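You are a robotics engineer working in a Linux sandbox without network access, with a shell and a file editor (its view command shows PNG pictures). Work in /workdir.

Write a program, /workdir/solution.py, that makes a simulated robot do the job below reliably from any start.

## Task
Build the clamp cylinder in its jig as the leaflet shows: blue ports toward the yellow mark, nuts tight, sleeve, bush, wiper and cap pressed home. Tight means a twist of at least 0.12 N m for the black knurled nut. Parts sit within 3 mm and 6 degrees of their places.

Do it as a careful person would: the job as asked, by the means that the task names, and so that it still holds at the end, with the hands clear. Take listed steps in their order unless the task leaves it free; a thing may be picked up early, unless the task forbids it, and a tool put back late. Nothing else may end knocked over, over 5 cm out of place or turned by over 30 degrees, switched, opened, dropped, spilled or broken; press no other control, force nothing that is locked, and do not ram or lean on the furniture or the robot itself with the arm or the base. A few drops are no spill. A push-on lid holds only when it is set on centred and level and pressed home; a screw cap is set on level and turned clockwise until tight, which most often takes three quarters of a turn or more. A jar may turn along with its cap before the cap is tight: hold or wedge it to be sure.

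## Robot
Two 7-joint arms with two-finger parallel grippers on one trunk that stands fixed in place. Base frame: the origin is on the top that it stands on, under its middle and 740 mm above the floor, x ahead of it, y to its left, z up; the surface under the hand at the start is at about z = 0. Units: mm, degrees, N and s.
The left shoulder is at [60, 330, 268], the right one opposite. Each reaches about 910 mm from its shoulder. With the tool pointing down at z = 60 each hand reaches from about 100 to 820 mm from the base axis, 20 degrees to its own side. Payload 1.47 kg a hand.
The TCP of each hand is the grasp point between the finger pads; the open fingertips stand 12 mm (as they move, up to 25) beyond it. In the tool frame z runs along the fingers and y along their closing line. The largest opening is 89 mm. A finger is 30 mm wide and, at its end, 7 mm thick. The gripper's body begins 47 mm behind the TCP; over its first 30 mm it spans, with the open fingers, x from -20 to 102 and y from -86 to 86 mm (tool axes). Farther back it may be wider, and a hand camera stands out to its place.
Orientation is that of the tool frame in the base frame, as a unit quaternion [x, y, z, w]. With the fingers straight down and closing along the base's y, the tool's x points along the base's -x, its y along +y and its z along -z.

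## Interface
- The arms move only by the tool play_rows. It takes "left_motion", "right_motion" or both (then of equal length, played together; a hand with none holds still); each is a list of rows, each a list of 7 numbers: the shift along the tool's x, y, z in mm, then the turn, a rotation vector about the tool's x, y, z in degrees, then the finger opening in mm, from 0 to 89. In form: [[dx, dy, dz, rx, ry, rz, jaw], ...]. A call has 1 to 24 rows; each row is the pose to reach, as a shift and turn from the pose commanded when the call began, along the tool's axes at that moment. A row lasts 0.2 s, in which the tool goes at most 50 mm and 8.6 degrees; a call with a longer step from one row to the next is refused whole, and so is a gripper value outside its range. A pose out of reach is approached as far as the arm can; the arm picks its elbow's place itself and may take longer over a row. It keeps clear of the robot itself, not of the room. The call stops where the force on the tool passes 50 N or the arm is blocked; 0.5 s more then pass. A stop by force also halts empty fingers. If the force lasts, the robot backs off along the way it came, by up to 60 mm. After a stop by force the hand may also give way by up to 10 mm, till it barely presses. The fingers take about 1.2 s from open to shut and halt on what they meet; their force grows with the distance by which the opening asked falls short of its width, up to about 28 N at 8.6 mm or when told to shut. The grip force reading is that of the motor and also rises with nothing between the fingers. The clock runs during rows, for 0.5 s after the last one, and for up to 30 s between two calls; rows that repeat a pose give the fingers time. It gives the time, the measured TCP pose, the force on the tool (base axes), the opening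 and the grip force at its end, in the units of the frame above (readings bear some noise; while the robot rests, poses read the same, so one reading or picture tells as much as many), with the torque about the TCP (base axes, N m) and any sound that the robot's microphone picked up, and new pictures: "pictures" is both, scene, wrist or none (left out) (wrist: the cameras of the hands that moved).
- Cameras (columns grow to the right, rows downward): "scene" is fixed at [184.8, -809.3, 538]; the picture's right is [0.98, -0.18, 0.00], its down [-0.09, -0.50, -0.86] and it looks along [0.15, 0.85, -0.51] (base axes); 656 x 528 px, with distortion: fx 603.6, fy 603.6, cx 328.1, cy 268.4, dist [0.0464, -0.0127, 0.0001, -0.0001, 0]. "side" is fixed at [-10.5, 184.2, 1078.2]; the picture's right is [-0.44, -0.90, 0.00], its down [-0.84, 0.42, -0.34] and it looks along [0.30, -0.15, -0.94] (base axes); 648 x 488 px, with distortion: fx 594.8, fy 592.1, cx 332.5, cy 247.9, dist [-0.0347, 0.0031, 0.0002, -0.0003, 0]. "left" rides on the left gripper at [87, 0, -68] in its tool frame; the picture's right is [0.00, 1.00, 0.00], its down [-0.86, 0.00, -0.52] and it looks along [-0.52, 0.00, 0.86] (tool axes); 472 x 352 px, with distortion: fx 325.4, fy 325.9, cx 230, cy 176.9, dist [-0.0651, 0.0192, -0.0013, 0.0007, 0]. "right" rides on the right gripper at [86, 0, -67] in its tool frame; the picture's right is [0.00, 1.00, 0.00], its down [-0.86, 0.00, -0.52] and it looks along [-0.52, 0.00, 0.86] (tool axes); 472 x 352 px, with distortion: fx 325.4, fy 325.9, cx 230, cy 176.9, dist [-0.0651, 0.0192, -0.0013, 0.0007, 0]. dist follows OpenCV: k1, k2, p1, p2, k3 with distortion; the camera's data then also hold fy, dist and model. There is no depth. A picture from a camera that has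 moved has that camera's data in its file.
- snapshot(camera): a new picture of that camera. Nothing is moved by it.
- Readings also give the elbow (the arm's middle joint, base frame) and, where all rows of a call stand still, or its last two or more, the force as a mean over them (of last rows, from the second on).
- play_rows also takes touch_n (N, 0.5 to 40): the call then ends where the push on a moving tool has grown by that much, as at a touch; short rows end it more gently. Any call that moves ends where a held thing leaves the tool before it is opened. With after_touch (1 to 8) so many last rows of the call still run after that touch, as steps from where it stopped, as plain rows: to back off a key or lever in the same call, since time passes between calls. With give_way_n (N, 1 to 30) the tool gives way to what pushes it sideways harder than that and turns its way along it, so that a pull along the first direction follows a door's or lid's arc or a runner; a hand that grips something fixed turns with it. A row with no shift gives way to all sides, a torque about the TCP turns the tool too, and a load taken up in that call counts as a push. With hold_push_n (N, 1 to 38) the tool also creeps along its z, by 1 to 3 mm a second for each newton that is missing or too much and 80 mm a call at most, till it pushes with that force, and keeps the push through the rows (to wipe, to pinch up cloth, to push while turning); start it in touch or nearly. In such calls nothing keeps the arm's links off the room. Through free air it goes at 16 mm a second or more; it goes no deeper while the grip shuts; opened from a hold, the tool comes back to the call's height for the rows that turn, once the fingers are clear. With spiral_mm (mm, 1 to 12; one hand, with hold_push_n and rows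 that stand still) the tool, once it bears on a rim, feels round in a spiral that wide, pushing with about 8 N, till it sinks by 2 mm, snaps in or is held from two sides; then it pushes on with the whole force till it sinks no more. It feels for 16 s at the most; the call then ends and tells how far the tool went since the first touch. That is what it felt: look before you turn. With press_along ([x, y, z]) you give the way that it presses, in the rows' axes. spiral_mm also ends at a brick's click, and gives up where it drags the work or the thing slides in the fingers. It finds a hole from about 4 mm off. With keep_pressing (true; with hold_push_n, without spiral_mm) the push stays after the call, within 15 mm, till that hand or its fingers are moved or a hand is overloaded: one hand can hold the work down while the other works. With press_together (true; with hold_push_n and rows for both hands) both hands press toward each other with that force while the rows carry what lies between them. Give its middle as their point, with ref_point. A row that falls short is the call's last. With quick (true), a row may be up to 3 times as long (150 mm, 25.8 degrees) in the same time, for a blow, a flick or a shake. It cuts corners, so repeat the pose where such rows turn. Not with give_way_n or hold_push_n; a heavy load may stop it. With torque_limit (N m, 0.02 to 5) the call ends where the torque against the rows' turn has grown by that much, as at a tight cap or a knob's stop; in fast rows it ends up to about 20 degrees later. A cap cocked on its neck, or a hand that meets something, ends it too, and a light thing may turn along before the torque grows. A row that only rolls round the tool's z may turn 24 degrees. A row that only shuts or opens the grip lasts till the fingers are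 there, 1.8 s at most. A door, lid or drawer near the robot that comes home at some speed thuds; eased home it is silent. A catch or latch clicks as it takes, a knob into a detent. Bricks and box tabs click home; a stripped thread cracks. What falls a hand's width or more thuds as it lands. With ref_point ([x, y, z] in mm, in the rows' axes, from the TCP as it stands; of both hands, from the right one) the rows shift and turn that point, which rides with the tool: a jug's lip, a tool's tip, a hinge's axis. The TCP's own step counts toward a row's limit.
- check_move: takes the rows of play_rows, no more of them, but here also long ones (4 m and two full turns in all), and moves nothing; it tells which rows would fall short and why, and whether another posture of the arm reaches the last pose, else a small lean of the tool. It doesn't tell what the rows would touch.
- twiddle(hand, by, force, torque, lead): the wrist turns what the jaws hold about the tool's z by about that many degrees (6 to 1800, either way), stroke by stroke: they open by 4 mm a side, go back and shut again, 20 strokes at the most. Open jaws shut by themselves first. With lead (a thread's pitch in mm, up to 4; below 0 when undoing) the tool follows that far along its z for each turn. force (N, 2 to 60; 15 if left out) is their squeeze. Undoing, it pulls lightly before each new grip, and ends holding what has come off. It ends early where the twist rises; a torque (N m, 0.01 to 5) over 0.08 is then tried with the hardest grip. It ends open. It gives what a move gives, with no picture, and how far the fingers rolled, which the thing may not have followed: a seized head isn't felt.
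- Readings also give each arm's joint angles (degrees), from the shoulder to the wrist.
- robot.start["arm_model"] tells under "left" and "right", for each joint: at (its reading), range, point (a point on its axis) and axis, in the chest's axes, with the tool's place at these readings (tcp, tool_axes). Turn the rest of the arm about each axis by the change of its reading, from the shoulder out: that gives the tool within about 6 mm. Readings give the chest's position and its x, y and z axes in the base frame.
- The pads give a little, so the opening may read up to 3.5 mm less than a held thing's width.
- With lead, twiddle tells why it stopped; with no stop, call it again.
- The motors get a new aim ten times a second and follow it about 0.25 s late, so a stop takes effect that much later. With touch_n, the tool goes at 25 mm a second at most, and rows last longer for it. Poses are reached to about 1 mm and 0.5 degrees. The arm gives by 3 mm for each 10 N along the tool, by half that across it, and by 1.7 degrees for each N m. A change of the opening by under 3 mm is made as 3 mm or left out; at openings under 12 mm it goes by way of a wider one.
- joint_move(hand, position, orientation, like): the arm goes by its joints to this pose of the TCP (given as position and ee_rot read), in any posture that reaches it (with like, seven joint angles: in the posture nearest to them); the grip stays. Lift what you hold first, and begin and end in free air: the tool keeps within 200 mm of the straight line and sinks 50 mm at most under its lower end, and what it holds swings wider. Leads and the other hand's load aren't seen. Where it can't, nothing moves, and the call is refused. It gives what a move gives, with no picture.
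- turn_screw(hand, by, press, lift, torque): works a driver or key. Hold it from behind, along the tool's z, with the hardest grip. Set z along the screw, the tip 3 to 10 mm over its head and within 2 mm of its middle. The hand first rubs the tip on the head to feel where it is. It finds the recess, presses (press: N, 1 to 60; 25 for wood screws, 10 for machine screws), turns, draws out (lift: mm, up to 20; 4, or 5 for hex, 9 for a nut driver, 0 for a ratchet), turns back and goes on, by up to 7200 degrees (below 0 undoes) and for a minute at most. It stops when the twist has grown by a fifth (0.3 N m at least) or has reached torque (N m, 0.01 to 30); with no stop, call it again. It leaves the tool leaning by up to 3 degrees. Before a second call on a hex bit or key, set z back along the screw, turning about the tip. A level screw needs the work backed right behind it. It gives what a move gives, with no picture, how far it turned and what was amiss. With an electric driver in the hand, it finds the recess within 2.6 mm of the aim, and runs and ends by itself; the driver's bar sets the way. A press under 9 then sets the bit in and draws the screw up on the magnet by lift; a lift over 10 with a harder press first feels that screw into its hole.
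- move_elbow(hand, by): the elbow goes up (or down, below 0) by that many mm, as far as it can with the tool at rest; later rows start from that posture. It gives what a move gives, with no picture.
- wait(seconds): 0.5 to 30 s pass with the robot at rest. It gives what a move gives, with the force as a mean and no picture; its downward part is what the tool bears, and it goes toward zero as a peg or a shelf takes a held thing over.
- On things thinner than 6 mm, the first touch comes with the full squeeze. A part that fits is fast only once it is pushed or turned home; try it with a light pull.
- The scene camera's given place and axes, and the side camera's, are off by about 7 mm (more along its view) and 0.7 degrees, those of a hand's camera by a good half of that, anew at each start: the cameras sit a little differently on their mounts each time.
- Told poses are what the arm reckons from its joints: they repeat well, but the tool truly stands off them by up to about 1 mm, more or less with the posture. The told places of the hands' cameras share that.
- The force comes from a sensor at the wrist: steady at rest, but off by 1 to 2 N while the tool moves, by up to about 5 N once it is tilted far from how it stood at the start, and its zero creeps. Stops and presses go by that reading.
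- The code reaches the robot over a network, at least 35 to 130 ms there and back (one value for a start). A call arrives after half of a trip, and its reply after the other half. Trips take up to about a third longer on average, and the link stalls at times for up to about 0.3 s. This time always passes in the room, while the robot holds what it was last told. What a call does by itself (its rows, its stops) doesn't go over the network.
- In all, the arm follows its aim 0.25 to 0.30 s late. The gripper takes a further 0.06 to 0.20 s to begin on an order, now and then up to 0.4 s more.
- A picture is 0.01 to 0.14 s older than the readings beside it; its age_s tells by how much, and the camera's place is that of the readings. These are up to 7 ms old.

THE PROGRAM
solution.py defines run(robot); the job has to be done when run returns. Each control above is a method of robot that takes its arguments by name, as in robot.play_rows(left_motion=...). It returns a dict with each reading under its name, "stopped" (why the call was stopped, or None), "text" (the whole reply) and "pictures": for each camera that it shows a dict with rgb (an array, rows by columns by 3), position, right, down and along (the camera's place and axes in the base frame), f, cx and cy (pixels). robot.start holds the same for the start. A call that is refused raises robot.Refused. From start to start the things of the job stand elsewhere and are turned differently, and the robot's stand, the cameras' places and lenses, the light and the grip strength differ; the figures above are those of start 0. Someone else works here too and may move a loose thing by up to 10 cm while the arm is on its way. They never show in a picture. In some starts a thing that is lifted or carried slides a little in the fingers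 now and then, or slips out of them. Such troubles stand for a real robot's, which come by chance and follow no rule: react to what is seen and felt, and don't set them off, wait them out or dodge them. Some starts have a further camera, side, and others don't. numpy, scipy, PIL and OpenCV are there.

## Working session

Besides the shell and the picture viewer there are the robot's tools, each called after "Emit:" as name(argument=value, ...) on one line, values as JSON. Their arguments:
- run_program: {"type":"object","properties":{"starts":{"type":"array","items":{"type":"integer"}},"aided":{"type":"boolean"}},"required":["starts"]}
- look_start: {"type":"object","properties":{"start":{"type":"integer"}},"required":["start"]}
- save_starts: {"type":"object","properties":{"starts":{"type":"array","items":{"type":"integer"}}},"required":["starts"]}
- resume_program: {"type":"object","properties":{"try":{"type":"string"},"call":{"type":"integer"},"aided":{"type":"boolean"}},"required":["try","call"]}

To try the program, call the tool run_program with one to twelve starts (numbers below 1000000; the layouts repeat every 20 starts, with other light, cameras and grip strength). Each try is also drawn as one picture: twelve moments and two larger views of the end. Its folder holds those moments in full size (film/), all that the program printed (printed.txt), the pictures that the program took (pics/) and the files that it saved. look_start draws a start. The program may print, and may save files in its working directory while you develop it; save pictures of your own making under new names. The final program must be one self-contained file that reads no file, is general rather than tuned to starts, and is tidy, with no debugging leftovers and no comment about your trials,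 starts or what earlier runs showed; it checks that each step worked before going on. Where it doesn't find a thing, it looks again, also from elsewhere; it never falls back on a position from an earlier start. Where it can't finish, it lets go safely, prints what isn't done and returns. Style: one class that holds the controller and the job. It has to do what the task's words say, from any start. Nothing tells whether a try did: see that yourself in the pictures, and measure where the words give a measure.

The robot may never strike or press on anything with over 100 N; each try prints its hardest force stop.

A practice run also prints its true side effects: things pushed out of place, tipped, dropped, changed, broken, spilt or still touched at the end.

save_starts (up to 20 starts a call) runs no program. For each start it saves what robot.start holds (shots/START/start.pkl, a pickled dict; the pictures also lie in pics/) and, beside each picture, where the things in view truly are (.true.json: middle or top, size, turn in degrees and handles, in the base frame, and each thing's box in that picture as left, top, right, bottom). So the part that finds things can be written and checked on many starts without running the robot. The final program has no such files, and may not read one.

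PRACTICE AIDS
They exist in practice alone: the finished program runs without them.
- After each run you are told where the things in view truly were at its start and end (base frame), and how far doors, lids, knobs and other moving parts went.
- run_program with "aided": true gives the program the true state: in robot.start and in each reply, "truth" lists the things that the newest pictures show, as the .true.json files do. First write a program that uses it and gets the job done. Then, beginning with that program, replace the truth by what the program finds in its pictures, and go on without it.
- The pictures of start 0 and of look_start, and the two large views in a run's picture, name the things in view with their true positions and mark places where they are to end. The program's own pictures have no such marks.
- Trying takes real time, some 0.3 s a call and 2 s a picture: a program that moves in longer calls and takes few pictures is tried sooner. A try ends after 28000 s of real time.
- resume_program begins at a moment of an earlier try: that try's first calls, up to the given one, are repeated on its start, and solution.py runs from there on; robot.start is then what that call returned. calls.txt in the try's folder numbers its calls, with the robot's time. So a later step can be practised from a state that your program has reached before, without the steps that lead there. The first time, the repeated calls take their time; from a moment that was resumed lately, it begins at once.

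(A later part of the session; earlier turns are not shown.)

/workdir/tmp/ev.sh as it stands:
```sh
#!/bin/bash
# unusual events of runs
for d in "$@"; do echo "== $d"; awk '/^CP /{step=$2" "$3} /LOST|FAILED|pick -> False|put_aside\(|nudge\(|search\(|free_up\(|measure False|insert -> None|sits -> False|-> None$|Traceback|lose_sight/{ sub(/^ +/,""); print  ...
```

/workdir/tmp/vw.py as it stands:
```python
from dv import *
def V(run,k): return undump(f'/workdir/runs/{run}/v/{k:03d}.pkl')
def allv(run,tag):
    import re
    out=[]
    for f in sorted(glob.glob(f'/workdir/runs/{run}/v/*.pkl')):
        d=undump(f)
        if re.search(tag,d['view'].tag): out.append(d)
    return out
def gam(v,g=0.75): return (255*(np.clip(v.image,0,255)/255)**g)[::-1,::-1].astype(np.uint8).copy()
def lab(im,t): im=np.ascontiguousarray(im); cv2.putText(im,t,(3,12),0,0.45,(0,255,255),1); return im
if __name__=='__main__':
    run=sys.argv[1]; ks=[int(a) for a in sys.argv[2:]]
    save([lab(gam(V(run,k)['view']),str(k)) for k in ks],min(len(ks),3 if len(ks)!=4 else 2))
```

```bash
cd /workdir; for s in 104 105 106 110 112; do echo "== $s"; awk '/^CP wiper/{p=1} /^CP cap/{p=0} p' runs/064_start$s/log.txt | grep -E "pick\(|choose_grasp ->|measure" | sed 's/^ *//' | cut -c1-170 | sed -n 1,22p; done; cat tmp/off.py
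```

```text
== 104
choose_grasp -> grasp(right yaw195 lean-30 aside0 d2.5 o35 c1.4) cpu15.9
pick(wiper@[ 270.6 -268.3   30.7] z[-0.0, 0.0, -1.0], grasp(right yaw195 lean-30 aside0 d2.5 o35 c1.4)) t1523
measure True wiper@[ 269.6 -268.5   30.1] z[-0.0, -0.0, -1.0] m0.50 n41 err [-1.4 -0.5  0.1]
measure True wiper@[ 272.3 -268.2   30.4] z[-0.0, -0.0, -1.0] m0.50 n63 err [ 1.3 -0.2  0.4]
choose_grasp -> grasp(right yaw330 lean0 aside-6 d3.5 o35 c0.6) cpu4.6
pick(wiper@[ 394.8 -190.1   11.5] z[-0.87, 0.5, 0.0], grasp(right yaw330 lean0 aside-6 d3.5 o35 c0.6)) t1570
measure True wiper@[ 393.7 -191.1   11.6] z[-0.87, 0.5, 0.02] m0.78 n40 err [-0.3 -0.1  0.6]
measure True wiper@[ 393.4 -191.2   12.2] z[-0.86, 0.5, 0.06] m0.69 n56 err [-0.6 -0.2  1.2]
measure True wiper@[399.5  -0.8 128.8] z[-0.0, -0.0, -1.0] m0.50 n39 err [ 0.5 -0.8  1.8]
choose_grasp -> grasp(right yaw-90 lean50 aside-13 d3.5 o35 c5.2) cpu3.2
pick(wiper@[399.5  -0.8 128.8] z[-0.0, -0.0, -1.0], grasp(right yaw-90 lean50 aside-13 d3.5 o35 c5.2)) t1684
measure True wiper@[399.   -0.7 128.5] z[-0.0, 0.0, -1.0] m0.90 n44 err [ 0.  -0.7  1.5]
measure True wiper@[398.9  -1.  130.8] z[-0.0, 0.0, -1.0] m0.92 n60 err [-0.1 -1.   3.8]
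choose_grasp -> grasp(left yaw30 lean0 aside-6 d3.5 o35 c0.5) cpu3.7
pick(wiper@[ 400.6 -179.6   11.5] z[-0.87, -0.5, 0.0], grasp(left yaw30 lean0 aside-6 d3.5 o35 c0.5)) t1711
measure False wiper@[ 400.6 -179.6   11.5] z[-0.87, -0.5, 0.0] m0.09 n39 err [-15.4  -6.6   7.5]
measure True wiper@[ 416.4 -172.4    3.5] z[0.0, 0.0, 1.0] m0.84 n38 err [ 0.4  0.6 -0.5]
choose_grasp -> grasp(left yaw120 lean0 aside0 d2.5 o35 c0.3) cpu0.6
pick(wiper@[ 416.4 -172.4    3.5] z[0.0, 0.0, 1.0], grasp(left yaw120 lean0 aside0 d2.5 o35 c0.3)) t1734
measure True wiper@[ 416.3 -172.4    3.5] z[-0.0, 0.0, 1.0] m0.78 n45 err [ 0.3  0.6 -0.5]
measure True wiper@[ 416.4 -172.7    4.4] z[-0.0, 0.0, 1.0] m0.66 n57 err [0.4 0.3 0.4]
== 105
choose_grasp -> grasp(right yaw150 lean-30 aside6 d3.5 o35 c1.6) cpu32.8
pick(wiper@[ 412.3 -209.7   30.5] z[-0.0, -0.0, -1.0], grasp(right yaw150 lean-30 aside6 d3.5 o35 c1.6)) t1553
measure True wiper@[ 411.7 -210.8   30.2] z[-0.0, -0.0, -1.0] m0.71 n40 err [-0.3 -1.8  0.2]
measure True wiper@[ 413.6 -210.1   30.5] z[-0.0, 0.0, -1.0] m0.41 n59 err [ 1.6 -1.1  0.5]
choose_grasp -> grasp(left yaw90 lean-15 aside-6 d3.5 o35 c0.9) cpu3.5
pick(wiper@[ 260.1 -104.8   11.5] z[0.0, -1.0, 0.0], grasp(left yaw90 lean-15 aside-6 d3.5 o35 c0.9)) t1618
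measure True wiper@[ 260.4 -105.5   11.8] z[-0.0, -1.0, 0.03] m0.65 n44 err [ 0.4 -0.5  0.8]
measure True wiper@[ 260.1 -105.7   13. ] z[0.0, -1.0, 0.07] m0.61 n57 err [ 0.1 -0.7  2. ]
measure True wiper@[400.1 101.1 128.4] z[-0.0, 0.0, -1.0] m0.55 n37 err [1.1 0.1 1.4]
choose_grasp -> grasp(left yaw-90 lean50 aside-13 d3.5 o35 c6.1) cpu1.0
pick(wiper@[400.1 101.1 128.4] z[-0.0, 0.0, -1.0], grasp(left yaw-90 lean50 aside-13 d3.5 o35 c6.1)) t1736
measure True wiper@[399.9 100.2 128.4] z[0.0, -0.0, -1.0] m0.90 n43 err [ 0.9 -0.8  1.4]
measure True wiper@[399.7 100.1 130.4] z[-0.0, 0.0, -1.0] m0.92 n56 err [ 0.7 -0.9  3.4]
choose_grasp -> grasp(right yaw300 lean0 aside-6 d3.5 o35 c0.5) cpu2.2
pick(wiper@[225.1  75.2  11.5] z[-0.5, 0.86, 0.0], grasp(right yaw300 lean0 aside-6 d3.5 o35 c0.5)) t1761
measure False wiper@[225.1  75.2  11.5] z[-0.5, 0.86, 0.0] m0.07 n38 err [-7.9 15.2  7.5]
measure True wiper@[233.3  59.8   3.3] z[-0.0, 0.0, 1.0] m0.76 n37 err [ 0.3 -0.2 -0.7]
choose_grasp -> grasp(right yaw240 lean0 aside0 d2.3 o35 c0.3) cpu0.6
pick(wiper@[233.3  59.8   3.3] z[-0.0, 0.0, 1.0], grasp(right yaw240 lean0 aside0 d2.3 o35 c0.3)) t1783
measure True wiper@[233.1  60.3   3.9] z[-0.0, 0.0, 1.0] m0.80 n44 err [ 0.1  0.3 -0.1]
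measure True wiper@[233.2  60.5   3.6] z[0.16, 0.17, 0.97] m0.65 n55 err [ 0.2  0.5 -0.4]
choose_grasp -> grasp(right yaw227 lean0 aside-6 d2.6 o35 c0.7) cpu1.1
== 106
choose_grasp -> grasp(right yaw180 lean-30 aside6 d3.5 o35 c1.6) cpu20.8
pick(wiper@[393.8 -55.6  30.6] z[-0.0, 0.0, -1.0], grasp(right yaw180 lean-30 aside6 d3.5 o35 c1.6)) t1438
measure True wiper@[393.1 -56.8  30.2] z[-0.0, -0.0, -1.0] m0.64 n40 err [-0.9 -1.8  0.2]
measure True wiper@[394.1 -55.3  30.3] z[-0.0, -0.0, -1.0] m0.42 n60 err [ 0.1 -0.3  0.3]
choose_grasp -> grasp(left yaw330 lean-15 aside-6 d3.5 o35 c1.2) cpu5.5
pick(wiper@[ 345.4 -225.5   11.5] z[-0.87, 0.5, 0.0], grasp(left yaw330 lean-15 aside-6 d3.5 o35 c1.2)) t1497
measure True wiper@[ 344.8 -224.    11.8] z[-0.86, 0.5, 0.03] m0.71 n44 err [-1.2 -1.   0.8]
measure True wiper@[ 344.1 -223.4   13. ] z[-0.86, 0.5, 0.09] m0.73 n58 err [-1.9 -0.4  2. ]
measure True wiper@[351.6 250.3 127.1] z[-0.0, 0.0, -1.0] m0.51 n38 err [0.6 0.3 0.1]
measure True wiper@[351.8 250.2 127.6] z[-0.0, 0.0, -1.0] m0.63 n33 err [0.8 0.2 0.6]
choose_grasp -> grasp(left yaw225 lean0 aside-6 d3.5 o29 c16.7) cpu1.5
pick(wiper@[351.8 250.2 127.6] z[-0.0, 0.0, -1.0], grasp(left yaw225 lean0 aside-6 d3.5 o29 c16.7)) t1622
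measure True wiper@[351.6 250.9 128.4] z[-0.0, -0.0, -1.0] m0.65 n38 err [0.6 0.9 1.4]
measure True wiper@[352.3 251.2 128.7] z[-0.0, -0.0, -1.0] m0.52 n57 err [1.3 1.2 1.7]
choose_grasp -> grasp(right yaw240 lean0 aside0 d1.0 o35 c0.7) cpu1.4
pick(wiper@[210.    0.1   4. ] z[-0.0, 0.0, -1.0], grasp(right yaw240 lean0 aside0 d1.0 o35 c0.7)) t1650
measure True wiper@[208.3   0.9   4.2] z[-0.0, -0.0, -1.0] m0.88 n44 err [-0.7 -1.1  0.2]
measure True wiper@[208.3   0.3   4.3] z[-0.0, -0.0, -1.0] m0.67 n55 err [-0.7 -1.7  0.3]
choose_grasp -> grasp(right yaw240 lean0 aside0 d1.0 o35 c0.7) cpu1.4
pick(wiper@[210.7  -0.4   4. ] z[0.0, 0.0, -1.0], grasp(right yaw240 lean0 aside0 d1.0 o35 c0.7)) t1690
measure True wiper@[210.9   0.2   4.2] z[-0.0, -0.0, -1.0] m0.88 n44 err [-1.1 -1.8  0.2]
measure True wiper@[210.6  -0.2   4.4] z[-0.0, -0.0, -1.0] m0.65 n55 err [-1.4 -2.2  0.4]
== 110
choose_grasp -> grasp(right yaw165 lean-40 aside6 d3.5 o35 c2.0) cpu15.5
pick(wiper@[ 491.3 -299.7   30.6] z[-0.0, 0.0, -1.0], grasp(right yaw165 lean-40 aside6 d3.5 o35 c2.0)) t1518
measure True wiper@[ 489.4 -299.4   30.3] z[-0.0, 0.0, -1.0] m0.65 n41 err [-1.6  0.6  0.3]
measure True wiper@[ 491.  -299.    30.7] z[-0.0, 0.0, -1.0] m0.38 n64 err [0.  1.  0.7]
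choose_grasp -> grasp(left yaw330 lean-15 aside-6 d3.5 o35 c1.3) cpu4.6
pick(wiper@[ 320.1 -179.7   11.5] z[-0.86, 0.5, 0.0], grasp(left yaw330 lean-15 aside-6 d3.5 o35 c1.3)) t1567
measure True wiper@[ 317.1 -184.2   12. ] z[-0.86, 0.5, 0.04] m0.65 n44 err [ 0.1 -0.2  1. ]
measure True wiper@[ 316.  -183.4   13.3] z[-0.86, 0.5, 0.1] m0.73 n59 err [-1.   0.6  2.3]
measure True wiper@[399.5   0.4 129.2] z[-0.0, -0.0, -1.0] m0.53 n38 err [-0.5  0.4  2.2]
choose_grasp -> grasp(right yaw-90 lean50 aside-13 d3.5 o35 c4.5) cpu3.1
pick(wiper@[399.5   0.4 129.2] z[-0.0, -0.0, -1.0], grasp(right yaw-90 lean50 aside-13 d3.5 o35 c4.5)) t1698
measure True wiper@[399.4   0.3 130.1] z[-0.0, 0.0, -1.0] m0.90 n43 err [-0.6  0.3  3.1]
measure True wiper@[399.4   0.5 132. ] z[0.0, -0.0, -1.0] m0.92 n57 err [-0.6  0.5  5. ]
choose_grasp -> grasp(right yaw90 lean0 aside-6 d3.5 o35 c0.8) cpu2.9
pick(wiper@[230.4 -50.7  11.5] z[-0.0, -1.0, 0.0], grasp(right yaw90 lean0 aside-6 d3.5 o35 c0.8)) t1729
measure True wiper@[227.3 -42.   11.1] z[-0.2, -0.2, 0.96] m0.07 n39 err [ 0.3 -3.   7.1]
choose_grasp -> grasp(right yaw-135 lean0 aside6 d3.5 o35 c0.5) cpu1.7
pick(wiper@[227.3 -42.   11.1] z[-0.2, -0.2, 0.96], grasp(right yaw-135 lean0 aside6 d3.5 o35 c0.5)) t1739
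measure True wiper@[228.6 -36.9  10.9] z[-0.18, -0.19, 0.96] m0.76 n45 err [1.6 2.1 6.9]
measure True wiper@[229.  -36.7  10.8] z[-0.17, -0.18, 0.97] m0.67 n56 err [2.  2.3 6.8]
choose_grasp -> grasp(left yaw-134 lean-15 aside6 d3.5 o35 c1.1) cpu1.8
pick(wiper@[229.  -36.7  10.8] z[-0.17, -0.18, 0.97], grasp(left yaw-134 lean-15 aside6 d3.5 o35 c1.1)) t1756
== 112
choose_grasp -> grasp(right yaw180 lean-30 aside6 d3.5 o35 c1.6) cpu13.5
pick(wiper@[ 369.7 -490.6   30. ] z[-0.0, -0.0, -1.0], grasp(right yaw180 lean-30 aside6 d3.5 o35 c1.6)) t1760
measure True wiper@[ 365.2 -489.    30.2] z[-0.0, -0.0, -1.0] m0.74 n42 err [-1.8  1.   0.2]
measure True wiper@[ 368.1 -490.7   30.6] z[-0.0, 0.0, -1.0] m0.49 n66 err [ 1.1 -0.7  0.6]
choose_grasp -> grasp(right yaw0 lean-15 aside-6 d3.5 o35 c1.1) cpu5.5
pick(wiper@[310.2 -44.5  11.5] z[-1.0, -0.0, 0.0], grasp(right yaw0 lean-15 aside-6 d3.5 o35 c1.1)) t1806
measure True wiper@[310.  -48.1  11.8] z[-1.0, -0.01, 0.02] m0.68 n45 err [ 1.  -0.1  0.8]
measure True wiper@[308.2 -48.9  13.3] z[-1.0, 0.0, 0.09] m0.73 n61 err [-0.8 -0.9  2.3]
measure True wiper@[ 401.4 -200.6  127.2] z[-0.0, -0.0, -1.0] m0.55 n39 err [ 0.4 -0.6  0.2]
measure True wiper@[ 400.9 -200.5  127.5] z[-0.0, -0.0, -1.0] m0.66 n33 err [-0.1 -0.5  0.5]
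measure True wiper@[ 401.3 -200.6  127.7] z[-0.0, -0.0, -1.0] m0.55 n39 err [ 0.3 -0.6  0.7]
choose_grasp -> grasp(right yaw495 lean0 aside-6 d3.5 o29 c13.1) cpu2.0
pick(wiper@[ 401.3 -200.6  127.7] z[-0.0, -0.0, -1.0], grasp(right yaw495 lean0 aside-6 d3.5 o29 c13.1)) t1934
measure True wiper@[ 401.2 -200.9  129.5] z[-0.0, 0.0, -1.0] m0.53 n40 err [ 0.2 -0.9  2.5]
measure True wiper@[ 402.8 -202.2  130.3] z[-0.0, 0.0, -1.0] m0.42 n60 err [ 1.8 -2.2  3.3]
choose_grasp -> grasp(left yaw135 lean0 aside0 d1.0 o35 c0.7) cpu2.1
pick(wiper@[350.4 -29.7   4. ] z[0.0, -0.0, -1.0], grasp(left yaw135 lean0 aside0 d1.0 o35 c0.7)) t1972
measure True wiper@[348.1 -29.5   4.2] z[-0.0, 0.0, -1.0] m0.88 n44 err [-0.9  1.5  0.2]
measure True wiper@[347.4 -29.    4. ] z[-0.0, -0.0, -1.0] m0.61 n56 err [-1.6  2.   0. ]
choose_grasp -> grasp(left yaw135 lean0 aside0 d1.0 o35 c0.7) cpu2.4
pick(wiper@[344.9 -30.7   4. ] z[-0.0, -0.0, -1.0], grasp(left yaw135 lean0 aside0 d1.0 o35 c0.7)) t2018
measure True wiper@[345.5 -31.2   4.1] z[-0.0, 0.0, -1.0] m0.88 n44 err [99. 99. 99.]
from vw import *
import re
class FakeRobot:
    class Refused(Exception): pass
    start={}
def cps(run): return [(m.group(1),int(m.group(2))) for m in re.finditer(r'^CP (.*) call (\d+)',open(f'/workdir/runs/{run}/log.txt').read(),re.M)]
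def load(run,call=None):
    call=call or cps(run)[-1][1]
    b=CylinderBuilder.__new__(CylinderBuilder); vars(b).update(undump(f'/workdir/runs/{run}/cp_{call}.pkl')); b.views=undump(f'/workdir/runs/{run}/views.pkl'); b.robot=FakeRobot(); return b
def topmap(b,c,half=120,sc=3,z=10):
    vs=best_views(b.views,at_height(c,z),2)
    ims=[]
    for v in vs:
        im=rect(v,at_height(c,z),(0,-1,0),(1,0,0),half,sc,0)
        A,B=np.meshgrid(np.arange(-half,half,1/sc),np.arange(half,-half,-1/sc)); P=np.array([c[0]+B,c[1]-A]).transpose(1,2,0)
        for s in b.obstacles()[1:]:
            if distances(np.array(c),[s])[0]<1.5*half:
                m=(distances(P,[s])[...,0]<0).astype(np.uint8); cs,_=cv2.findContours(m,cv2.RETR_LIST,cv2.CHAIN_APPROX_NONE); cv2.drawContours(im,cs,-1,(0,255,0),1)
        ims.append(im)
    return ims
```

```bash
cd /workdir && for s in 104 105 106 107 108 110 111 112 114 119; do tmp/ev.sh 064_start$s | grep -v "wiper" | cut -c1-140; done; grep -c . tmp/t52c.txt; ls runs/059_start63 | head -3
```

```text
== 064_start104
[] search([399.9  -0.2   0. ], fn) t40
[clear call] put_aside() t78
[clear call] LOST 81.8 joint_move stopped (left hand): the held thing left the tool; the commanded pose is now the measured one nut [498.5 1
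[clear call] search([489.4 139.  197.2], fn, [view0,view1,view2,view3]) t82
[blue seal] put_aside() t228
[white ring] put_aside() t311
[nut call] put_aside() t880
== 064_start105
[] search([400.7  99.4   0. ], fn) t55
[clear call] put_aside() t77
[blue seal] nudge(blue seal@[400.8  99.1  54.7] z[-0.11, -0.38, 0.92], blue seal@[400.7  99.4  47. ] z[0.0, 0.0, 1.0], 0) t233
[white ring] put_aside() t282
[nut call] measure False nut@[248.2  -8.9   7.7] z[0.51, 0.86, -0.01] m0.00 n57 err [ 4.2 55.1  0.7]
[nut call] lose_sight_of(nut@[248.2  -8.9   7.7] z[0.51, 0.86, -0.01]) t536
[nut call] search([248.2  -8.9   7.7], fn, [view0,view1,view2,view3]) t536
[nut call] pick -> False cpu0.9
[nut call] put_aside() t576
[nut call] put_aside() t862
[nut call] put_aside() t1011
[nut call] put_aside() t1048
== 064_start106
[] search([350.3 249.5   0. ], fn) t41
[clear call] put_aside() t78
[end cover] put_aside() t130
[gasket call] nudge(gasket@[349.9 247.7  35.8] z[-0.07, -0.19, 0.98], gasket@[350.3 249.5  32. ] z[0.0, 0.0, 1.0], 0) t227
[blue seal] nudge(blue seal@[349.9 248.1  53.7] z[-0.1, -0.43, 0.9], blue seal@[350.3 249.5  47. ] z[0.0, 0.0, 1.0], 0) t330
[white ring] nudge(white ring@[350.2 248.8  56.3] z[-0.15, -0.15, 0.98], white ring@[350.3 249.5  53. ] z[0.0, 0.0, 1.0], 0) t400
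[sleeve call] measure False sleeve@[520.  111.    6.8] z[-0.0, 0.0, 1.0] m0.00 n94 err [ 50.  -12.   -0.2]
[sleeve call] lose_sight_of(sleeve@[520.  111.    6.8] z[-0.0, 0.0, 1.0]) t479
[sleeve call] search([520.  111.    6.8], fn, [view0,view1,view2,view3]) t479
[sleeve call] pick -> False cpu1.0
== 064_start107
[] search([400.5 200.1   0. ], fn) t40
[clear call] put_aside() t73
[blue seal] nudge(blue seal@[400.5 199.2  54.3] z[0.02, -0.46, 0.89], blue seal@[400.5 200.1  47. ] z[0.0, 0.0, 1.0], 0) t234
[nut call] put_aside() t779
[nut call] put_aside() t934
== 064_start108
[] search([350.4 149.5   0. ], fn) t47
[clear call] put_aside() t79
[gasket call] nudge(gasket@[351.2 148.9  37. ] z[-0.02, -0.16, 0.99], gasket@[350.4 149.5  32. ] z[0.0, 0.0, 1.0], 0) t181
[blue seal] put_aside() t270
[blue seal] nudge(blue seal@[350.4 150.6  53.5] z[-0.24, 0.19, 0.95], blue seal@[350.4 149.5  47. ] z[0.0, 0.0, 1.0], 0) t317
[white ring] put_aside() t372
[white ring] nudge(white ring@[348.5 149.8  56.5] z[-0.21, 0.09, 0.97], white ring@[350.4 149.5  53. ] z[0.0, 0.0, 1.0], 0) t418
[nut call] put_aside() t727
[nut call] put_aside() t1015
[nut call] put_aside() t1176
== 064_start110
[] search([399.7  -0.4   0. ], fn) t38
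[clear call] put_aside() t106
[gasket call] nudge(gasket@[399.4  -3.9  36.6] z[-0.02, -0.2, 0.98], gasket@[399.7  -0.4  32. ] z[0.0, 0.0, 1.0], 0) t200
[blue seal] nudge(blue seal@[398.4  -1.1  54.2] z[-0.42, -0.08, 0.91], blue seal@[399.7  -0.4  47. ] z[0.0, 0.0, 1.0], 0) t313
[nut call] put_aside() t640
[nut call] put_aside() t939
[nut call] come_down FAILED left [362.9 -37.3 169.1]
[nut call] come_down FAILED left [372.4 -42.8 169.1]
[nut call] come_down FAILED left [356.7 -22.5 169.1]
[nut call] come_down FAILED left [377.8 -43.5 169.1]
[nut call] come_down FAILED left [357.5 -27.9 169.1]
[nut call] come_down FAILED left [359.6 -33.  169.1]
[nut call] put_aside() t1098
[nut call] come_down FAILED left [ 328.8 -179.9   50.8]
== 064_start111
[] search([ 399.9 -100.8    0. ], fn) t43
[blue seal] nudge(blue seal@[399.4 -99.4  54.1] z[-0.09, 0.44, 0.9], blue seal@[ 399.9 -100.8   47. ] z[0.0, 0.0, 1.0], 0) t207
[rod cover] LOST 466.0 play_rows stopped in row 2 (left hand): the held thing left the tool; the commanded pose is now the measured one rod 
[rod cover] search([ 330.4 -195.    29.6], fn, [view0,view1,view2,view3]) t466
[nut call] put_aside() t545
[nut call] put_aside() t709
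[bush call] LOST 1414.1 play_rows stopped in row 1 (right hand): the held thing left the tool; the commanded pose is now the measured one bu
[bush call] search([ 569.5 -272.3   53.7], fn, [view0,view1,view2,view3]) t1414
== 064_start112
[] search([ 400.5 -200.1    0. ], fn) t43
[clear call] put_aside() t74
[clear call] put_aside() t108
[blue seal] put_aside() t277
[blue seal] nudge(blue seal@[ 401.1 -199.4   54.6] z[0.4, 0.12, 0.91], blue seal@[ 400.5 -200.1   47. ] z[0.0, 0.0, 1.0], 0) t326
[barrel call] put_aside() t525
[barrel call] measure False barrel@[234.  -85.6  28.3] z[0.0, -0.0, 1.0] m0.20 n213 err [ 19.  -29.6   0.3]
[barrel call] lose_sight_of(barrel@[234.  -85.6  28.3] z[0.0, -0.0, 1.0]) t550
[barrel call] search([234.  -85.6  28.3], fn, [view0,view1,view2,view3]) t550
[barrel call] pick -> False cpu1.8
[gasket call] LOST 628.0 play_rows stopped in row 4 (right hand): the held thing left the tool; the commanded pose is now the measured one g
[nut call] put_aside() t725
[nut call] LOST 886.2 play_rows stopped in row 5 (right hand): the held thing left the tool; the commanded pose is now the measured one nut 
[nut call] search([ 379.1 -396.7  201. ], fn, [view0,view1,view2,view3]) t886
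[nut call] LOST 1031.1 play_rows stopped in row 4 (right hand): the held thing left the tool; the commanded pose is now the measured one nut
[nut call] search([ 430.1 -511.1  170. ], fn, [view0,view1,view2,view3]) t1031
[nut call] put_aside() t1068
[nut call] put_aside() t1227
== 064_start114
[] search([300.6 149.9   0. ], fn) t60
[clear call] put_aside() t84
[clear call] put_aside() t111
[blue seal] nudge(blue seal@[300.  151.3  54.3] z[-0.08, 0.45, 0.89], blue seal@[300.6 149.9  47. ] z[0.0, 0.0, 1.0], 0) t284
[white ring] put_aside() t338
[nut call] put_aside() t760
[nut call] put_aside() t802
[nut call] put_aside() t974
[nut call] put_aside() t1153
[nut call] measure False nut@[408.8  11.    7.7] z[0.49, 0.87, 0.0] m0.00 n55 err [99. 99. 99.]
[nut call] lose_sight_of(nut@[408.8  11.    7.7] z[0.49, 0.87, 0.0]) t1172
[nut call] search([408.8  11.    7.7], fn, [view0,view1,view2,view3]) t1172
[nut call] pick -> False cpu1.1
[nut call] put_aside() t1207
== 064_start119
[] search([400.  199.6   0. ], fn) t42
[clear call] put_aside() t72
[gasket call] nudge(gasket@[400.  197.7  37.1] z[0.03, -0.16, 0.99], gasket@[400.  199.6  32. ] z[0.0, 0.0, 1.0], 0) t155
[white ring] put_aside() t280
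[nut call] put_aside() t715
[nut call] put_aside() t1010
[nut call] LOST 1015.3 joint_move stopped (left hand): the held thing left the tool; the commanded pose is now the measured one nut [495.4  
[nut call] search([496.6  67.9 174.6], fn, [view0,view1,view2,view3]) t1015
[nut call] put_aside() t1050
[nut call] put_aside() t1110
[nut call] LOST 1112.6 play_rows stopped in row 5 (left hand): the held thing left the tool; the commanded pose is now the measured one nut 
[nut call] search([525.   75.2 219.7], fn, [view0,view1,view2,view3]) t1113
[nut call] put_aside() t1153
[cap call] put_aside() t1843
0
calls.txt
cp_120.pkl
cp_206.pkl
```

```bash
cd /workdir && for x in "104 blue" "104 white" "105 white" "108 blue" "112 blue" "114 white" "119 white" "119 cap" "112 barrel" "106 end"; do set -- $x; echo "== $x"; awk -v k="^CP $2" '$0~k{p=1;next} /^CP /{p=0} p' runs/064_start$1/log.txt | grep -vE "look |measure" | sed -n 1,14p | grep -E "pick\(|choose_grasp|put_aside|move_aside|insert|feel->False" | sed 's/^ *//' | cut -c1-150; done
```

```text
== 104 blue
choose_grasp(blue seal@[213.1 295.7  29.6] z[0.0, 0.0, 1.0], fn) t207
move_aside(blue seal@[213.1 295.7  29.6] z[0.0, 0.0, 1.0]) t207
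choose_grasp(blue seal@[213.1 295.7  29.6] z[0.0, 0.0, 1.0], fn) t207
choose_grasp -> grasp(left yaw165 lean-30 aside6 d5.5 o51 c1.7) cpu1.7
pick(blue seal@[213.1 295.7  29.6] z[0.0, 0.0, 1.0], grasp(left yaw165 lean-30 aside6 d5.5 o51 c1.7)) t207
put_aside() t228
move_aside -> True cpu2.1
== 104 white
choose_grasp(white ring@[183.9 217.   29. ] z[-0.0, 0.0, 1.0], fn) t280
move_aside(white ring@[183.9 217.   29. ] z[-0.0, 0.0, 1.0]) t280
choose_grasp(white ring@[183.9 217.   29. ] z[-0.0, 0.0, 1.0], fn) t280
choose_grasp -> grasp(left yaw135 lean-30 aside6 d5.1 o51 c1.7) cpu2.6
pick(white ring@[183.9 217.   29. ] z[-0.0, 0.0, 1.0], grasp(left yaw135 lean-30 aside6 d5.1 o51 c1.7)) t280
put_aside() t311
move_aside -> True cpu3.1
== 105 white
choose_grasp(white ring@[192.9 415.7  28.5] z[-0.0, 0.0, 1.0], fn) t262
move_aside(white ring@[192.9 415.7  28.5] z[-0.0, 0.0, 1.0]) t262
choose_grasp(white ring@[192.9 415.7  28.5] z[-0.0, 0.0, 1.0], fn) t262
choose_grasp -> grasp(left yaw195 lean-30 aside6 d4.6 o51 c1.9) cpu1.8
pick(white ring@[192.9 415.7  28.5] z[-0.0, 0.0, 1.0], grasp(left yaw195 lean-30 aside6 d4.6 o51 c1.9)) t262
put_aside() t282
move_aside -> True cpu2.2
== 108 blue
choose_grasp(blue seal@[158.6 524.4  29.2] z[0.0, -0.0, 1.0], fn) t247
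move_aside(blue seal@[158.6 524.4  29.2] z[0.0, -0.0, 1.0]) t247
choose_grasp(blue seal@[158.6 524.4  29.2] z[0.0, -0.0, 1.0], fn) t247
choose_grasp -> grasp(left yaw210 lean-15 aside0 d5.5 o51 c1.2) cpu2.7
pick(blue seal@[158.6 524.4  29.2] z[0.0, -0.0, 1.0], grasp(left yaw210 lean-15 aside0 d5.5 o51 c1.2)) t247
put_aside() t270
move_aside -> True cpu3.1
== 112 blue
choose_grasp(blue seal@[163.  139.1  29.1] z[0.0, 0.0, 1.0], fn) t244
move_aside(blue seal@[163.  139.1  29.1] z[0.0, 0.0, 1.0]) t244
choose_grasp(blue seal@[163.  139.1  29.1] z[0.0, 0.0, 1.0], fn) t244
choose_grasp -> grasp(left yaw180 lean-15 aside0 d5.4 o51 c1.5) cpu5.3
pick(blue seal@[163.  139.1  29.1] z[0.0, 0.0, 1.0], grasp(left yaw180 lean-15 aside0 d5.4 o51 c1.5)) t244
put_aside() t277
move_aside -> True cpu5.7
== 114 white
choose_grasp(white ring@[250.2 426.9  28.6] z[-0.0, -0.0, 1.0], fn) t316
move_aside(white ring@[250.2 426.9  28.6] z[-0.0, -0.0, 1.0]) t316
choose_grasp(white ring@[250.2 426.9  28.6] z[-0.0, -0.0, 1.0], fn) t316
choose_grasp -> grasp(left yaw210 lean-15 aside0 d4.8 o51 c1.1) cpu2.3
pick(white ring@[250.2 426.9  28.6] z[-0.0, -0.0, 1.0], grasp(left yaw210 lean-15 aside0 d4.8 o51 c1.1)) t316
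put_aside() t338
move_aside -> True cpu2.7
== 119 white
choose_grasp(white ring@[203.6 484.2  29.2] z[-0.0, 0.0, 1.0], fn) t260
move_aside(white ring@[203.6 484.2  29.2] z[-0.0, 0.0, 1.0]) t260
choose_grasp(white ring@[203.6 484.2  29.2] z[-0.0, 0.0, 1.0], fn) t260
choose_grasp -> grasp(left yaw210 lean-15 aside0 d5.5 o51 c1.0) cpu2.0
pick(white ring@[203.6 484.2  29.2] z[-0.0, 0.0, 1.0], grasp(left yaw210 lean-15 aside0 d5.5 o51 c1.0)) t260
put_aside() t280
move_aside -> True cpu2.4
== 119 cap
move_aside(cap@[157.  -56.3   7.6] z[0.82, 0.57, -0.03]) t1823
choose_grasp(cap@[157.  -56.3   7.6] z[0.82, 0.57, -0.03], fn) t1823
choose_grasp -> grasp(left yaw35 lean0 aside0 d5.0 o28 c0.1) cpu4.3
pick(cap@[157.  -56.3   7.6] z[0.82, 0.57, -0.03], grasp(left yaw35 lean0 aside0 d5.0 o28 c0.1)) t1823
put_aside() t1843
move_aside -> True cpu4.7
== 112 barrel
choose_grasp(barrel@[ 198.9 -407.8   29.1] z[-0.0, -0.0, 1.0], fn) t500
move_aside(barrel@[ 198.9 -407.8   29.1] z[-0.0, -0.0, 1.0]) t500
choose_grasp(barrel@[ 198.9 -407.8   29.1] z[-0.0, -0.0, 1.0], fn) t500
choose_grasp -> grasp(right yaw150 lean-30 aside0 d5.0 o59 c1.2) cpu3.6
pick(barrel@[ 198.9 -407.8   29.1] z[-0.0, -0.0, 1.0], grasp(right yaw150 lean-30 aside0 d5.0 o59 c1.2)) t500
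put_aside() t525
feel->False to [239.8 -76.8  65.8] t 533.6 [239.8 -76.9  68.1] e [ 0.  -0.   0.9] F [-0.8, -0.2, 3.3] T [-0.08, -0.04, -0.01] w 46.8 
move_aside -> True cpu4.1
== 106 end
move_aside(end cover@[164.7 217.6  58.2] z[-0.0, -0.0, 1.0]) t114
choose_grasp(end cover@[164.7 217.6  58.2] z[-0.0, -0.0, 1.0], fn) t114
choose_grasp -> grasp(left yaw157 lean-30 aside0 d14.0 o80 c1.3) cpu1.0
pick(end cover@[164.7 217.6  58.2] z[-0.0, -0.0, 1.0], grasp(left yaw157 lean-30 aside0 d14.0 o80 c1.3)) t114
put_aside() t130
feel->False to [ 361.4 -237.5   98.1] t 138.9 [ 361.2 -237.2   99.6] e [-0.2  0.4  1. ] F [1.0, -1.0, 0.1] T [0.1, 0.11, -0.09] w 67.6 
move_aside -> True cpu1.5
```

```bash
cd /workdir && grep -n -B12 -A6 "come_down FAILED" runs/064_start110/log.txt | cut -c1-190 | head -90; cat src/60_class.py
```

```text
431-    pick(nut@[ 221.2 -209.1    8.4] z[-0.09, 1.0, -0.0], grasp(left yaw95 lean50 aside-10 d4.0 o28 c5.1)) t1081
432-      look 73 left nut[22.3, 22.4, 122.0]t0 nut[22.3, -21.6, 122.0]t0 nut[-21.7, 22.4, 122.0]t0
433-      measure True nut@[ 222.1 -207.8    8. ] z[-0.09, 1.0, 0.03] m0.87 n42 err [99. 99. 99.]
434-      look 74 left nut[22.3, 22.4, 122.0]t0 nut[22.3, -21.6, 122.0]t0 nut[-21.7, 22.4, 122.0]t0
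435-      measure True nut@[ 221.7 -207.6    7.9] z[-0.09, 1.0, 0.03] m0.90 n56 err [99. 99. 99.]
436-          feel->True to [ 220.7 -197.8   29.2] t 1092.5 [ 221.4 -198.1   29.4] e [ 0.7 -0.3  0.2] F [0.0, -0.4, 0.0] T [0.05, 0.0, -0.01] w 28.1 
437-    pick -> True cpu0.1
438-  fetch -> True cpu0.7
439-  insert(nut) t1096
440-      REFUSED joint_move it found no way there; nothing moved
441-      REFUSED joint_move it found no way there; nothing moved
442-      REFUSED joint_move it found no way there; nothing moved
443:    come_down FAILED left [362.9 -37.3 169.1]
444-      REFUSED joint_move it found no way there; nothing moved
445-      REFUSED joint_move it found no way there; nothing moved
446-      REFUSED joint_move it found no way there; nothing moved
447:    come_down FAILED left [372.4 -42.8 169.1]
448-      REFUSED joint_move it found no way there; nothing moved
449-      REFUSED joint_move it found no way there; nothing moved
450-      REFUSED joint_move it found no way there; nothing moved
451:    come_down FAILED left [356.7 -22.5 169.1]
452-      REFUSED joint_move it found no way there; nothing moved
453-      REFUSED joint_move it found no way there; nothing moved
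454-      REFUSED joint_move it found no way there; nothing moved
455:    come_down FAILED left [377.8 -43.5 169.1]
456-      REFUSED joint_move it found no way there; nothing moved
457-      REFUSED joint_move it found no way there; nothing moved
458-      REFUSED joint_move it found no way there; nothing moved
459:    come_down FAILED left [357.5 -27.9 169.1]
460-      REFUSED joint_move it found no way there; nothing moved
461-      REFUSED joint_move it found no way there; nothing moved
462-      REFUSED joint_move it found no way there; nothing moved
463:    come_down FAILED left [359.6 -33.  169.1]
464-    put_aside() t1098
465-      REFUSED joint_move it found no way there; nothing moved
466-      REFUSED joint_move it found no way there; nothing moved
467-      REFUSED joint_move it found no way there; nothing moved
468:      come_down FAILED left [ 328.8 -179.9   50.8]
469-          feel->True to [ 311.2 -179.9   29.3] t 1106.7 [ 311.7 -180.4   29. ] e [ 0.5 -0.5 -0.3] F [-0.2, 0.0, 0.5] T [0.11, 0.04, -0.03] w 15.9 
470-  fetch(nut) t1110
471-    orient(nut@[ 320.4 -185.5    7.8] z[-0.87, 0.5, 0.0]) t1110
472-    orient -> True cpu0.0
473-    choose_grasp(nut@[ 320.4 -185.5    7.8] z[-0.87, 0.5, 0.0], fn) t1110
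474-    choose_grasp -> grasp(left yaw150 lean0 aside-6 d5.8 o28 c0.6) cpu0.8
class Unfinished(Exception):
    """A step that could not be done."""


class Lost(Exception):
    """The part has left the fingers."""


class CylinderBuilder:
    """The controller of both arms, and the job."""

    def __init__(self, robot):
        self.robot = robot
        self.state = dict(robot.start)
        self.arms = {hand: self.arm_model(hand) for hand in HANDS}
        self.aim = {hand: self.pose(hand) for hand in HANDS}
        self.jaw = dict.fromkeys(HANDS, OPEN)
        self.parked = set()
        self.refused = {hand: np.zeros((0, 7)) for hand in HANDS}  # postures that an arm did not get to
        self.mount = {hand: np.zeros(6) for hand in HANDS}
        self.balance = {}
        self.jig = None
        self.jig_by = {}  # the jig's middle as each hand's camera sees it
        self.views = []  # the first pictures of the bench
        self.first_places = {}  # for each name, the solids of its parts as they lay then
        self.furniture = Record(floors=[], solids=[], spots=[], leaflets=[])
        self.bare = np.zeros((0, 3))  # points at which the bench was seen to be bare
        self.loose, self.built, self.held = [], [], None
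        self.unseen = None  # a part that did not show in the cylinder and is being looked for
        self.snaps, self.done, self.doubts = 0, 0, []

    def arm_model(self, hand):
        model = self.robot.start["arm_model"][hand]
        return Record(at=np.array(model["at"]), range=np.array(model["range"]),
                      point=np.array(model["point"]), axis=np.array([unit(a) for a in model["axis"]]),
                      tcp=np.array(model["tcp"]), tool=np.array(model["tool_axes"]).T,
                      chest=np.array(self.robot.start["chest position"]))

    # ------------------------------------------------------------ readings

    def call(self, control, **arguments):
        reply = getattr(self.robot, control)(**arguments)
        self.state.update(reply)
        self.snaps += "snap" in str(reply.get("heard", ""))
        held = self.held
        if held and ("left the tool" in str(reply["stopped"]) or self.opening(held.hand) < held.width - 4):
            self.aim[held.hand] = self.pose(held.hand)
            raise Lost
        return reply

    def pose(self, hand):
        return (np.array(self.state[f"{hand}_position"], float),
                Rotation.from_quat(self.state[f"{hand}_ee_rot"]).as_matrix())

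    def force(self, hand):
        return np.array(self.state[f"{hand}_force"], float)

    def opening(self, hand):
        return self.state[f"{hand}_grip_width"]

    # ------------------------------------------------------------ motion

    def play(self, hand, poses, **options):
        """Takes the tool through the poses; tells whether it got to the last one."""
        for first in range(0, len(poses), 24):
            batch = poses[first:first + 24]
            origin, axes = self.aim[hand]
            rows = [[*(axes.T @ (p - origin)).tolist(),
                     *Rotation.from_matrix(axes.T @ r).as_rotvec(degrees=True).tolist(), self.jaw[hand]]
                    for p, r in batch]
            reply = self.call("play_rows", **{f"{hand}_motion": rows}, **options)
            position, reached = self.pose(hand)
            miss = Rotation.from_matrix(reached.T @ batch[-1][1]).magnitude()
            slack = 6 + np.linalg.norm(self.force(hand))
            if reply["stopped"] or np.linalg.norm(position - batch[-1][0]) > slack or miss > 0.07:
                self.aim[hand] = (position, batch[-1][1] if miss < 0.015 else reached)
                return False
            self.aim[hand] = batch[-1]
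        return True

    def move(self, hand, position=None, axes=None, step=40.0, **options):
        """A straight move, `step` mm to the row."""
        start, start_axes = self.aim[hand]
        shift = np.zeros(3) if position is None else np.asarray(position, float) - start
        turn = np.zeros(3) if axes is None else Rotation.from_matrix(start_axes.T @ axes).as_rotvec()
        count = max(1, math.ceil(np.linalg.norm(shift) / step), math.ceil(np.linalg.norm(turn) / 0.14))
        shares = np.arange(1, count + 1) / count
        return self.play(hand, [(start + s * shift, start_axes @ Rotation.from_rotvec(s * turn).as_matrix())
                                for s in shares], **options)

    def shift(self, hand, by, **options):
        return self.move(hand, self.aim[hand][0] + by, **options)

    def feel(self, hand, position, limit=4.0, step=4.0):
        """A slow move that ends at a touch; tells whether the way was free."""
        rest = self.force(hand)
        for _ in range(6):
            if self.move(hand, position, step=step, touch_n=limit):
                return np.linalg.norm(self.force(hand) - rest) < limit + 1
            if not self.state["stopped"]:
                break
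            self.shift(hand, min(1.0, np.linalg.norm(position - self.aim[hand][0]))
                       * unit(position - self.aim[hand][0]))
            if np.linalg.norm(self.force(hand) - rest) > min(0.5 * limit, 2.0):
                break
        return False

    def grip(self, hand, opening):
        self.jaw[hand] = float(np.clip(opening, 0, OPEN))
        self.move(hand)

    def posture(self, hand):
        return np.array(self.state[f"{hand}_joint angles"], float)

    def carried(self, hand):
        """Points on the hand and on what it holds, in the tool frame."""
        points = gripper_points(self.jaw[hand])
        if self.held and self.held.hand == hand:
            kind = PARTS[self.held.name]
            hull = cylinder(1.4 * kind.radius, -kind.height / 2, kind.height / 2, 12)
            points = np.vstack([points, hull @ self.held.axes.T + self.held.position])
        return points

    def high_over(self, hand, position, axes, posture):
        """A place over the given one from which the arm can swing across everything, and its posture."""
        tallest = max([130] + [solid[7] for part in self.loose + self.built for solid in solids_of(part)])
        height = max(position[2], tallest + 55 - (self.carried(hand) @ axes[2]).min())
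        inward = heading(bearing(self.arms[hand].point[0] - position))
        tops = np.array([at_height(position, height) + pull * inward for pull in (0, 30, 60, 100, 150, -60)])
        angles, costs, _ = postures_for(self.arms[hand], tops, np.array([axes] * len(tops)), [posture] * len(tops))
        first = np.argmax(np.isfinite(costs))
        return tops[first], angles[first]

    def rise(self, hand):
        position, axes = self.aim[hand]
        top, _ = self.high_over(hand, position, axes, self.posture(hand))
        if apart(top, position) > 1:
            self.move(hand, at_height(position, min(top[2], position[2] + 80)))
        if top[2] > position[2] + 1:
            self.move(hand, top)

    def joint_move(self, hand, position, axes, posture):
        try:
            self.call("joint_move", hand=hand, position=np.asarray(position, float).tolist(),
                      orientation=Rotation.from_matrix(axes).as_quat().tolist(), like=posture.tolist())
        except self.robot.Refused:
            return False
        arrived = np.linalg.norm(self.pose(hand)[0] - position) < 5
        self.aim[hand] = (np.asarray(position, float), axes) if arrived else self.pose(hand)
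        return arrived

    def swing(self, hand, position, axes, posture, detours=2):
        """A move by the joints high over the bench, by a detour where the direct way is not open."""
        arm = self.arms[hand]
        path = np.linspace(self.posture(hand), posture, 17)
        _, _, places, frames = forward_kinematics(arm, path)
        gaps = clearance(self.carried(hand), places, frames, self.obstacles(), 30)
        if gaps.min() >= min(gaps[0], gaps[-1], 25) - 2 and self.joint_move(hand, position, axes, posture):
            return True
        if detours == 0:
            return False
        out = places[8] - at_height(arm.point[0], places[8, 2])
        via = at_height(arm.point[0], max(places[8, 2], 360)) + unit(out) * np.clip(np.linalg.norm(out), 300, 440)
        angles, costs, _ = inverse_kinematics(arm, via[None], frames[8:9], path[8:9])
        via, angles = (via, angles[0]) if np.isfinite(costs[0]) else (places[8], path[8])
        return (self.swing(hand, via, frames[8], angles, detours - 1)
                and self.swing(hand, position, axes, posture, detours - 1))

    def come_down(self, hand, position, axes, posture):
        """Brings the tool to a pose from above; tells whether it got there."""
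        other = HANDS[1 - HANDS.index(hand)]
        if other not in self.parked:
            self.park(other)
        self.parked.discard(hand)
        self.rise(hand)
        top, high_posture = self.high_over(hand, position, axes, posture)
        if self.swing(hand, top, axes, high_posture) and (np.linalg.norm(top - position) < 1
                                                          or self.move(hand, position)):
            return True
        self.refused[hand] = np.vstack([self.refused[hand], posture])
        return False

    def doubt(self, hand, posture):
        """An extra cost for a posture like those that the arm did not get to."""
        return 4 * ramp(np.abs(self.refused[hand] - posture).max(1), 60, 15).sum()

    def go_over(self, options, height):
        """Brings a hand to `height(option)` over the best option that it gets to; gives that one, or None."""
        options = list(options)
        for _ in range(min(len(options), 6)):
            option = min(options, key=lambda option: option.cost + self.doubt(option.hand, option.posture))
            options.remove(option)
            if self.come_down(option.hand, option.position + UP * height(option), option.axes, option.posture):
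                return option
        return None

    def park(self, hand):
        """Takes a hand out of the way, high up at its own side."""
        self.rise(hand)
        arm = self.arms[hand]
        side = np.sign(arm.point[0, 1])
        for azimuth in (50, 30, 70, 10):
            position = at_height(arm.point[0], 330) + 320 * heading(side * azimuth)
            axes = tool_axes(side * (azimuth + 60))
            if self.swing(hand, position, axes, inverse_kinematics(arm, position[None], axes[None])[0][0]):
                break
        self.parked.add(hand)

    # ------------------------------------------------------------ looking

    def view_of(self, picture, camera):
        """A picture, colour-balanced and with its camera's true place."""
        view = make_view(picture, camera)
        colour = bench_colour(view)
        if colour is not None:
            tint = self.balance.get(camera, WOOD / colour)
            self.balance[camera] = (tint * WOOD.sum() / (tint @ colour)).astype(np.float32)
        view.image *= self.balance.get(camera, 1.0)
        if camera in HANDS:
            view.tool, view.opening = self.pose(camera), self.opening(camera)
            view.told_origin = view.tool[0] + view.tool[1] @ CAMERA_PLACE
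            remount(view, self.mount[camera])
        view.blocked = finger_mask(view)
        return view

    def look(self, camera):
        return self.view_of(self.robot.snapshot(camera=camera)["pictures"][camera], camera)

    def look_at(self, point, distance, hands=HANDS, leans=(31, 15, 0, -15), yaws=None):
        """A picture of the point from about that far, by whichever hand and turn suits best."""
        options = []
        for hand in hands:
            turns = [(yaw, lean) for yaw in (range(0, 360, 15) if yaws is None else yaws) for lean in leans]
            frames = np.array([tool_axes(*turn) for turn in turns])
            positions = point - frames @ (CAMERA_PLACE + distance * CAMERA_AIM)
            angles, costs, _ = postures_for(self.arms[hand], positions, frames)
            costs += np.abs(angles - self.posture(hand)).max(1) / 300 + 0.3 * (hand in self.parked)
            costs[clearance(gripper_points(OPEN), positions, frames, self.obstacles(), 30) < 25] = np.inf
            costs += [abs(lean - leans[0]) / 40 for _, lean in turns]
            options += [Record(hand=hand, cost=cost, position=position, axes=axes, posture=posture)
                        for cost, position, axes, posture in zip(costs, positions, frames, angles) if np.isfinite(cost)]
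        option = self.go_over(options, lambda _: 0)
        if option is None:
            return None
        if self.jaw[option.hand] < OPEN:
            self.grip(option.hand, OPEN)
        return self.look(option.hand)

    def find_jig(self):
        """The jig's rough place, from the pictures of the start or else by searching the bench."""
        sightings = [spot_jig(self.view_of(picture, camera))
                     for camera, picture in self.robot.start["pictures"].items()]
        places = [(380, 100), (380, -150), (380, 350), (600, 0), (380, -400), (200, 0)]
        while True:
            score, middle, yaw = max(sightings, key=lambda s: s[0])
            if score > 0.6:
                view = self.look_at(at_height(middle, JIG_TOP), 380)
                score, middle, yaw = spot_jig(view) if view else (0, None, None)
                if score > 0.7:
                    self.jig = Record(middle=middle, yaw=yaw)
                    return view
            if not places:
                raise Unfinished("the jig was not found")
            view = self.look_at(at_height(places.pop(0), 0), 430)
            sightings = [spot_jig(view) if view else (0, None, None)]

    def on_jig(self, x, y, z=0.0):
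        """A point given in the jig's own axes; the yellow mark lies toward its -x."""
        return self.jig.middle + turn_z(self.jig.yaw) @ [x, y, z]

    def survey(self):
        """Pictures of the whole bench round the jig, and closer ones of the jig by each hand."""
        views = [self.find_jig()]
        spots = [self.on_jig(x, y) for x in (-140, 110) for y in (-340, -115, 115, 340)]
        for hand in sorted(HANDS, key=lambda h: h in self.parked):
            shoulder, other = (self.arms[h].point[0] for h in (hand, HANDS[1 - HANDS.index(hand)]))
            base_yaw = bearing(self.jig.middle - shoulder) + np.sign(shoulder[1]) * 95
            for turn, lean, distance in ((-45, 0, 290), (0, 31, 280), (45, 10, 290)):
                views.append(self.look_at(self.on_jig(-10, 0, JIG_TOP), distance, [hand], (lean, lean - 10),
                                          base_yaw + turn + np.array([0, 10, -10])))
            own = [spot for spot in spots if apart(spot, shoulder) <= apart(spot, other)]
            for spot in sorted(own, key=lambda s: abs(s[1] - self.jig.middle[1])):
                views.append(self.look_at(spot, 420, [hand]) or self.look_at(spot, 520))
        views = [view for view in views if view]
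        found = [calibrate([view for view in views if view.camera == hand], self.jig) for hand in HANDS]
        self.mount = {hand: mount for hand, (mount, _, _) in zip(HANDS, found)}
        self.jig_by = {hand: middle for hand, (_, middle, _) in zip(HANDS, found)}
        self.jig = Record(middle=(found[0][1] + found[1][1]) / 2, yaw=(found[0][2] + found[1][2]) / 2)
        return views
```

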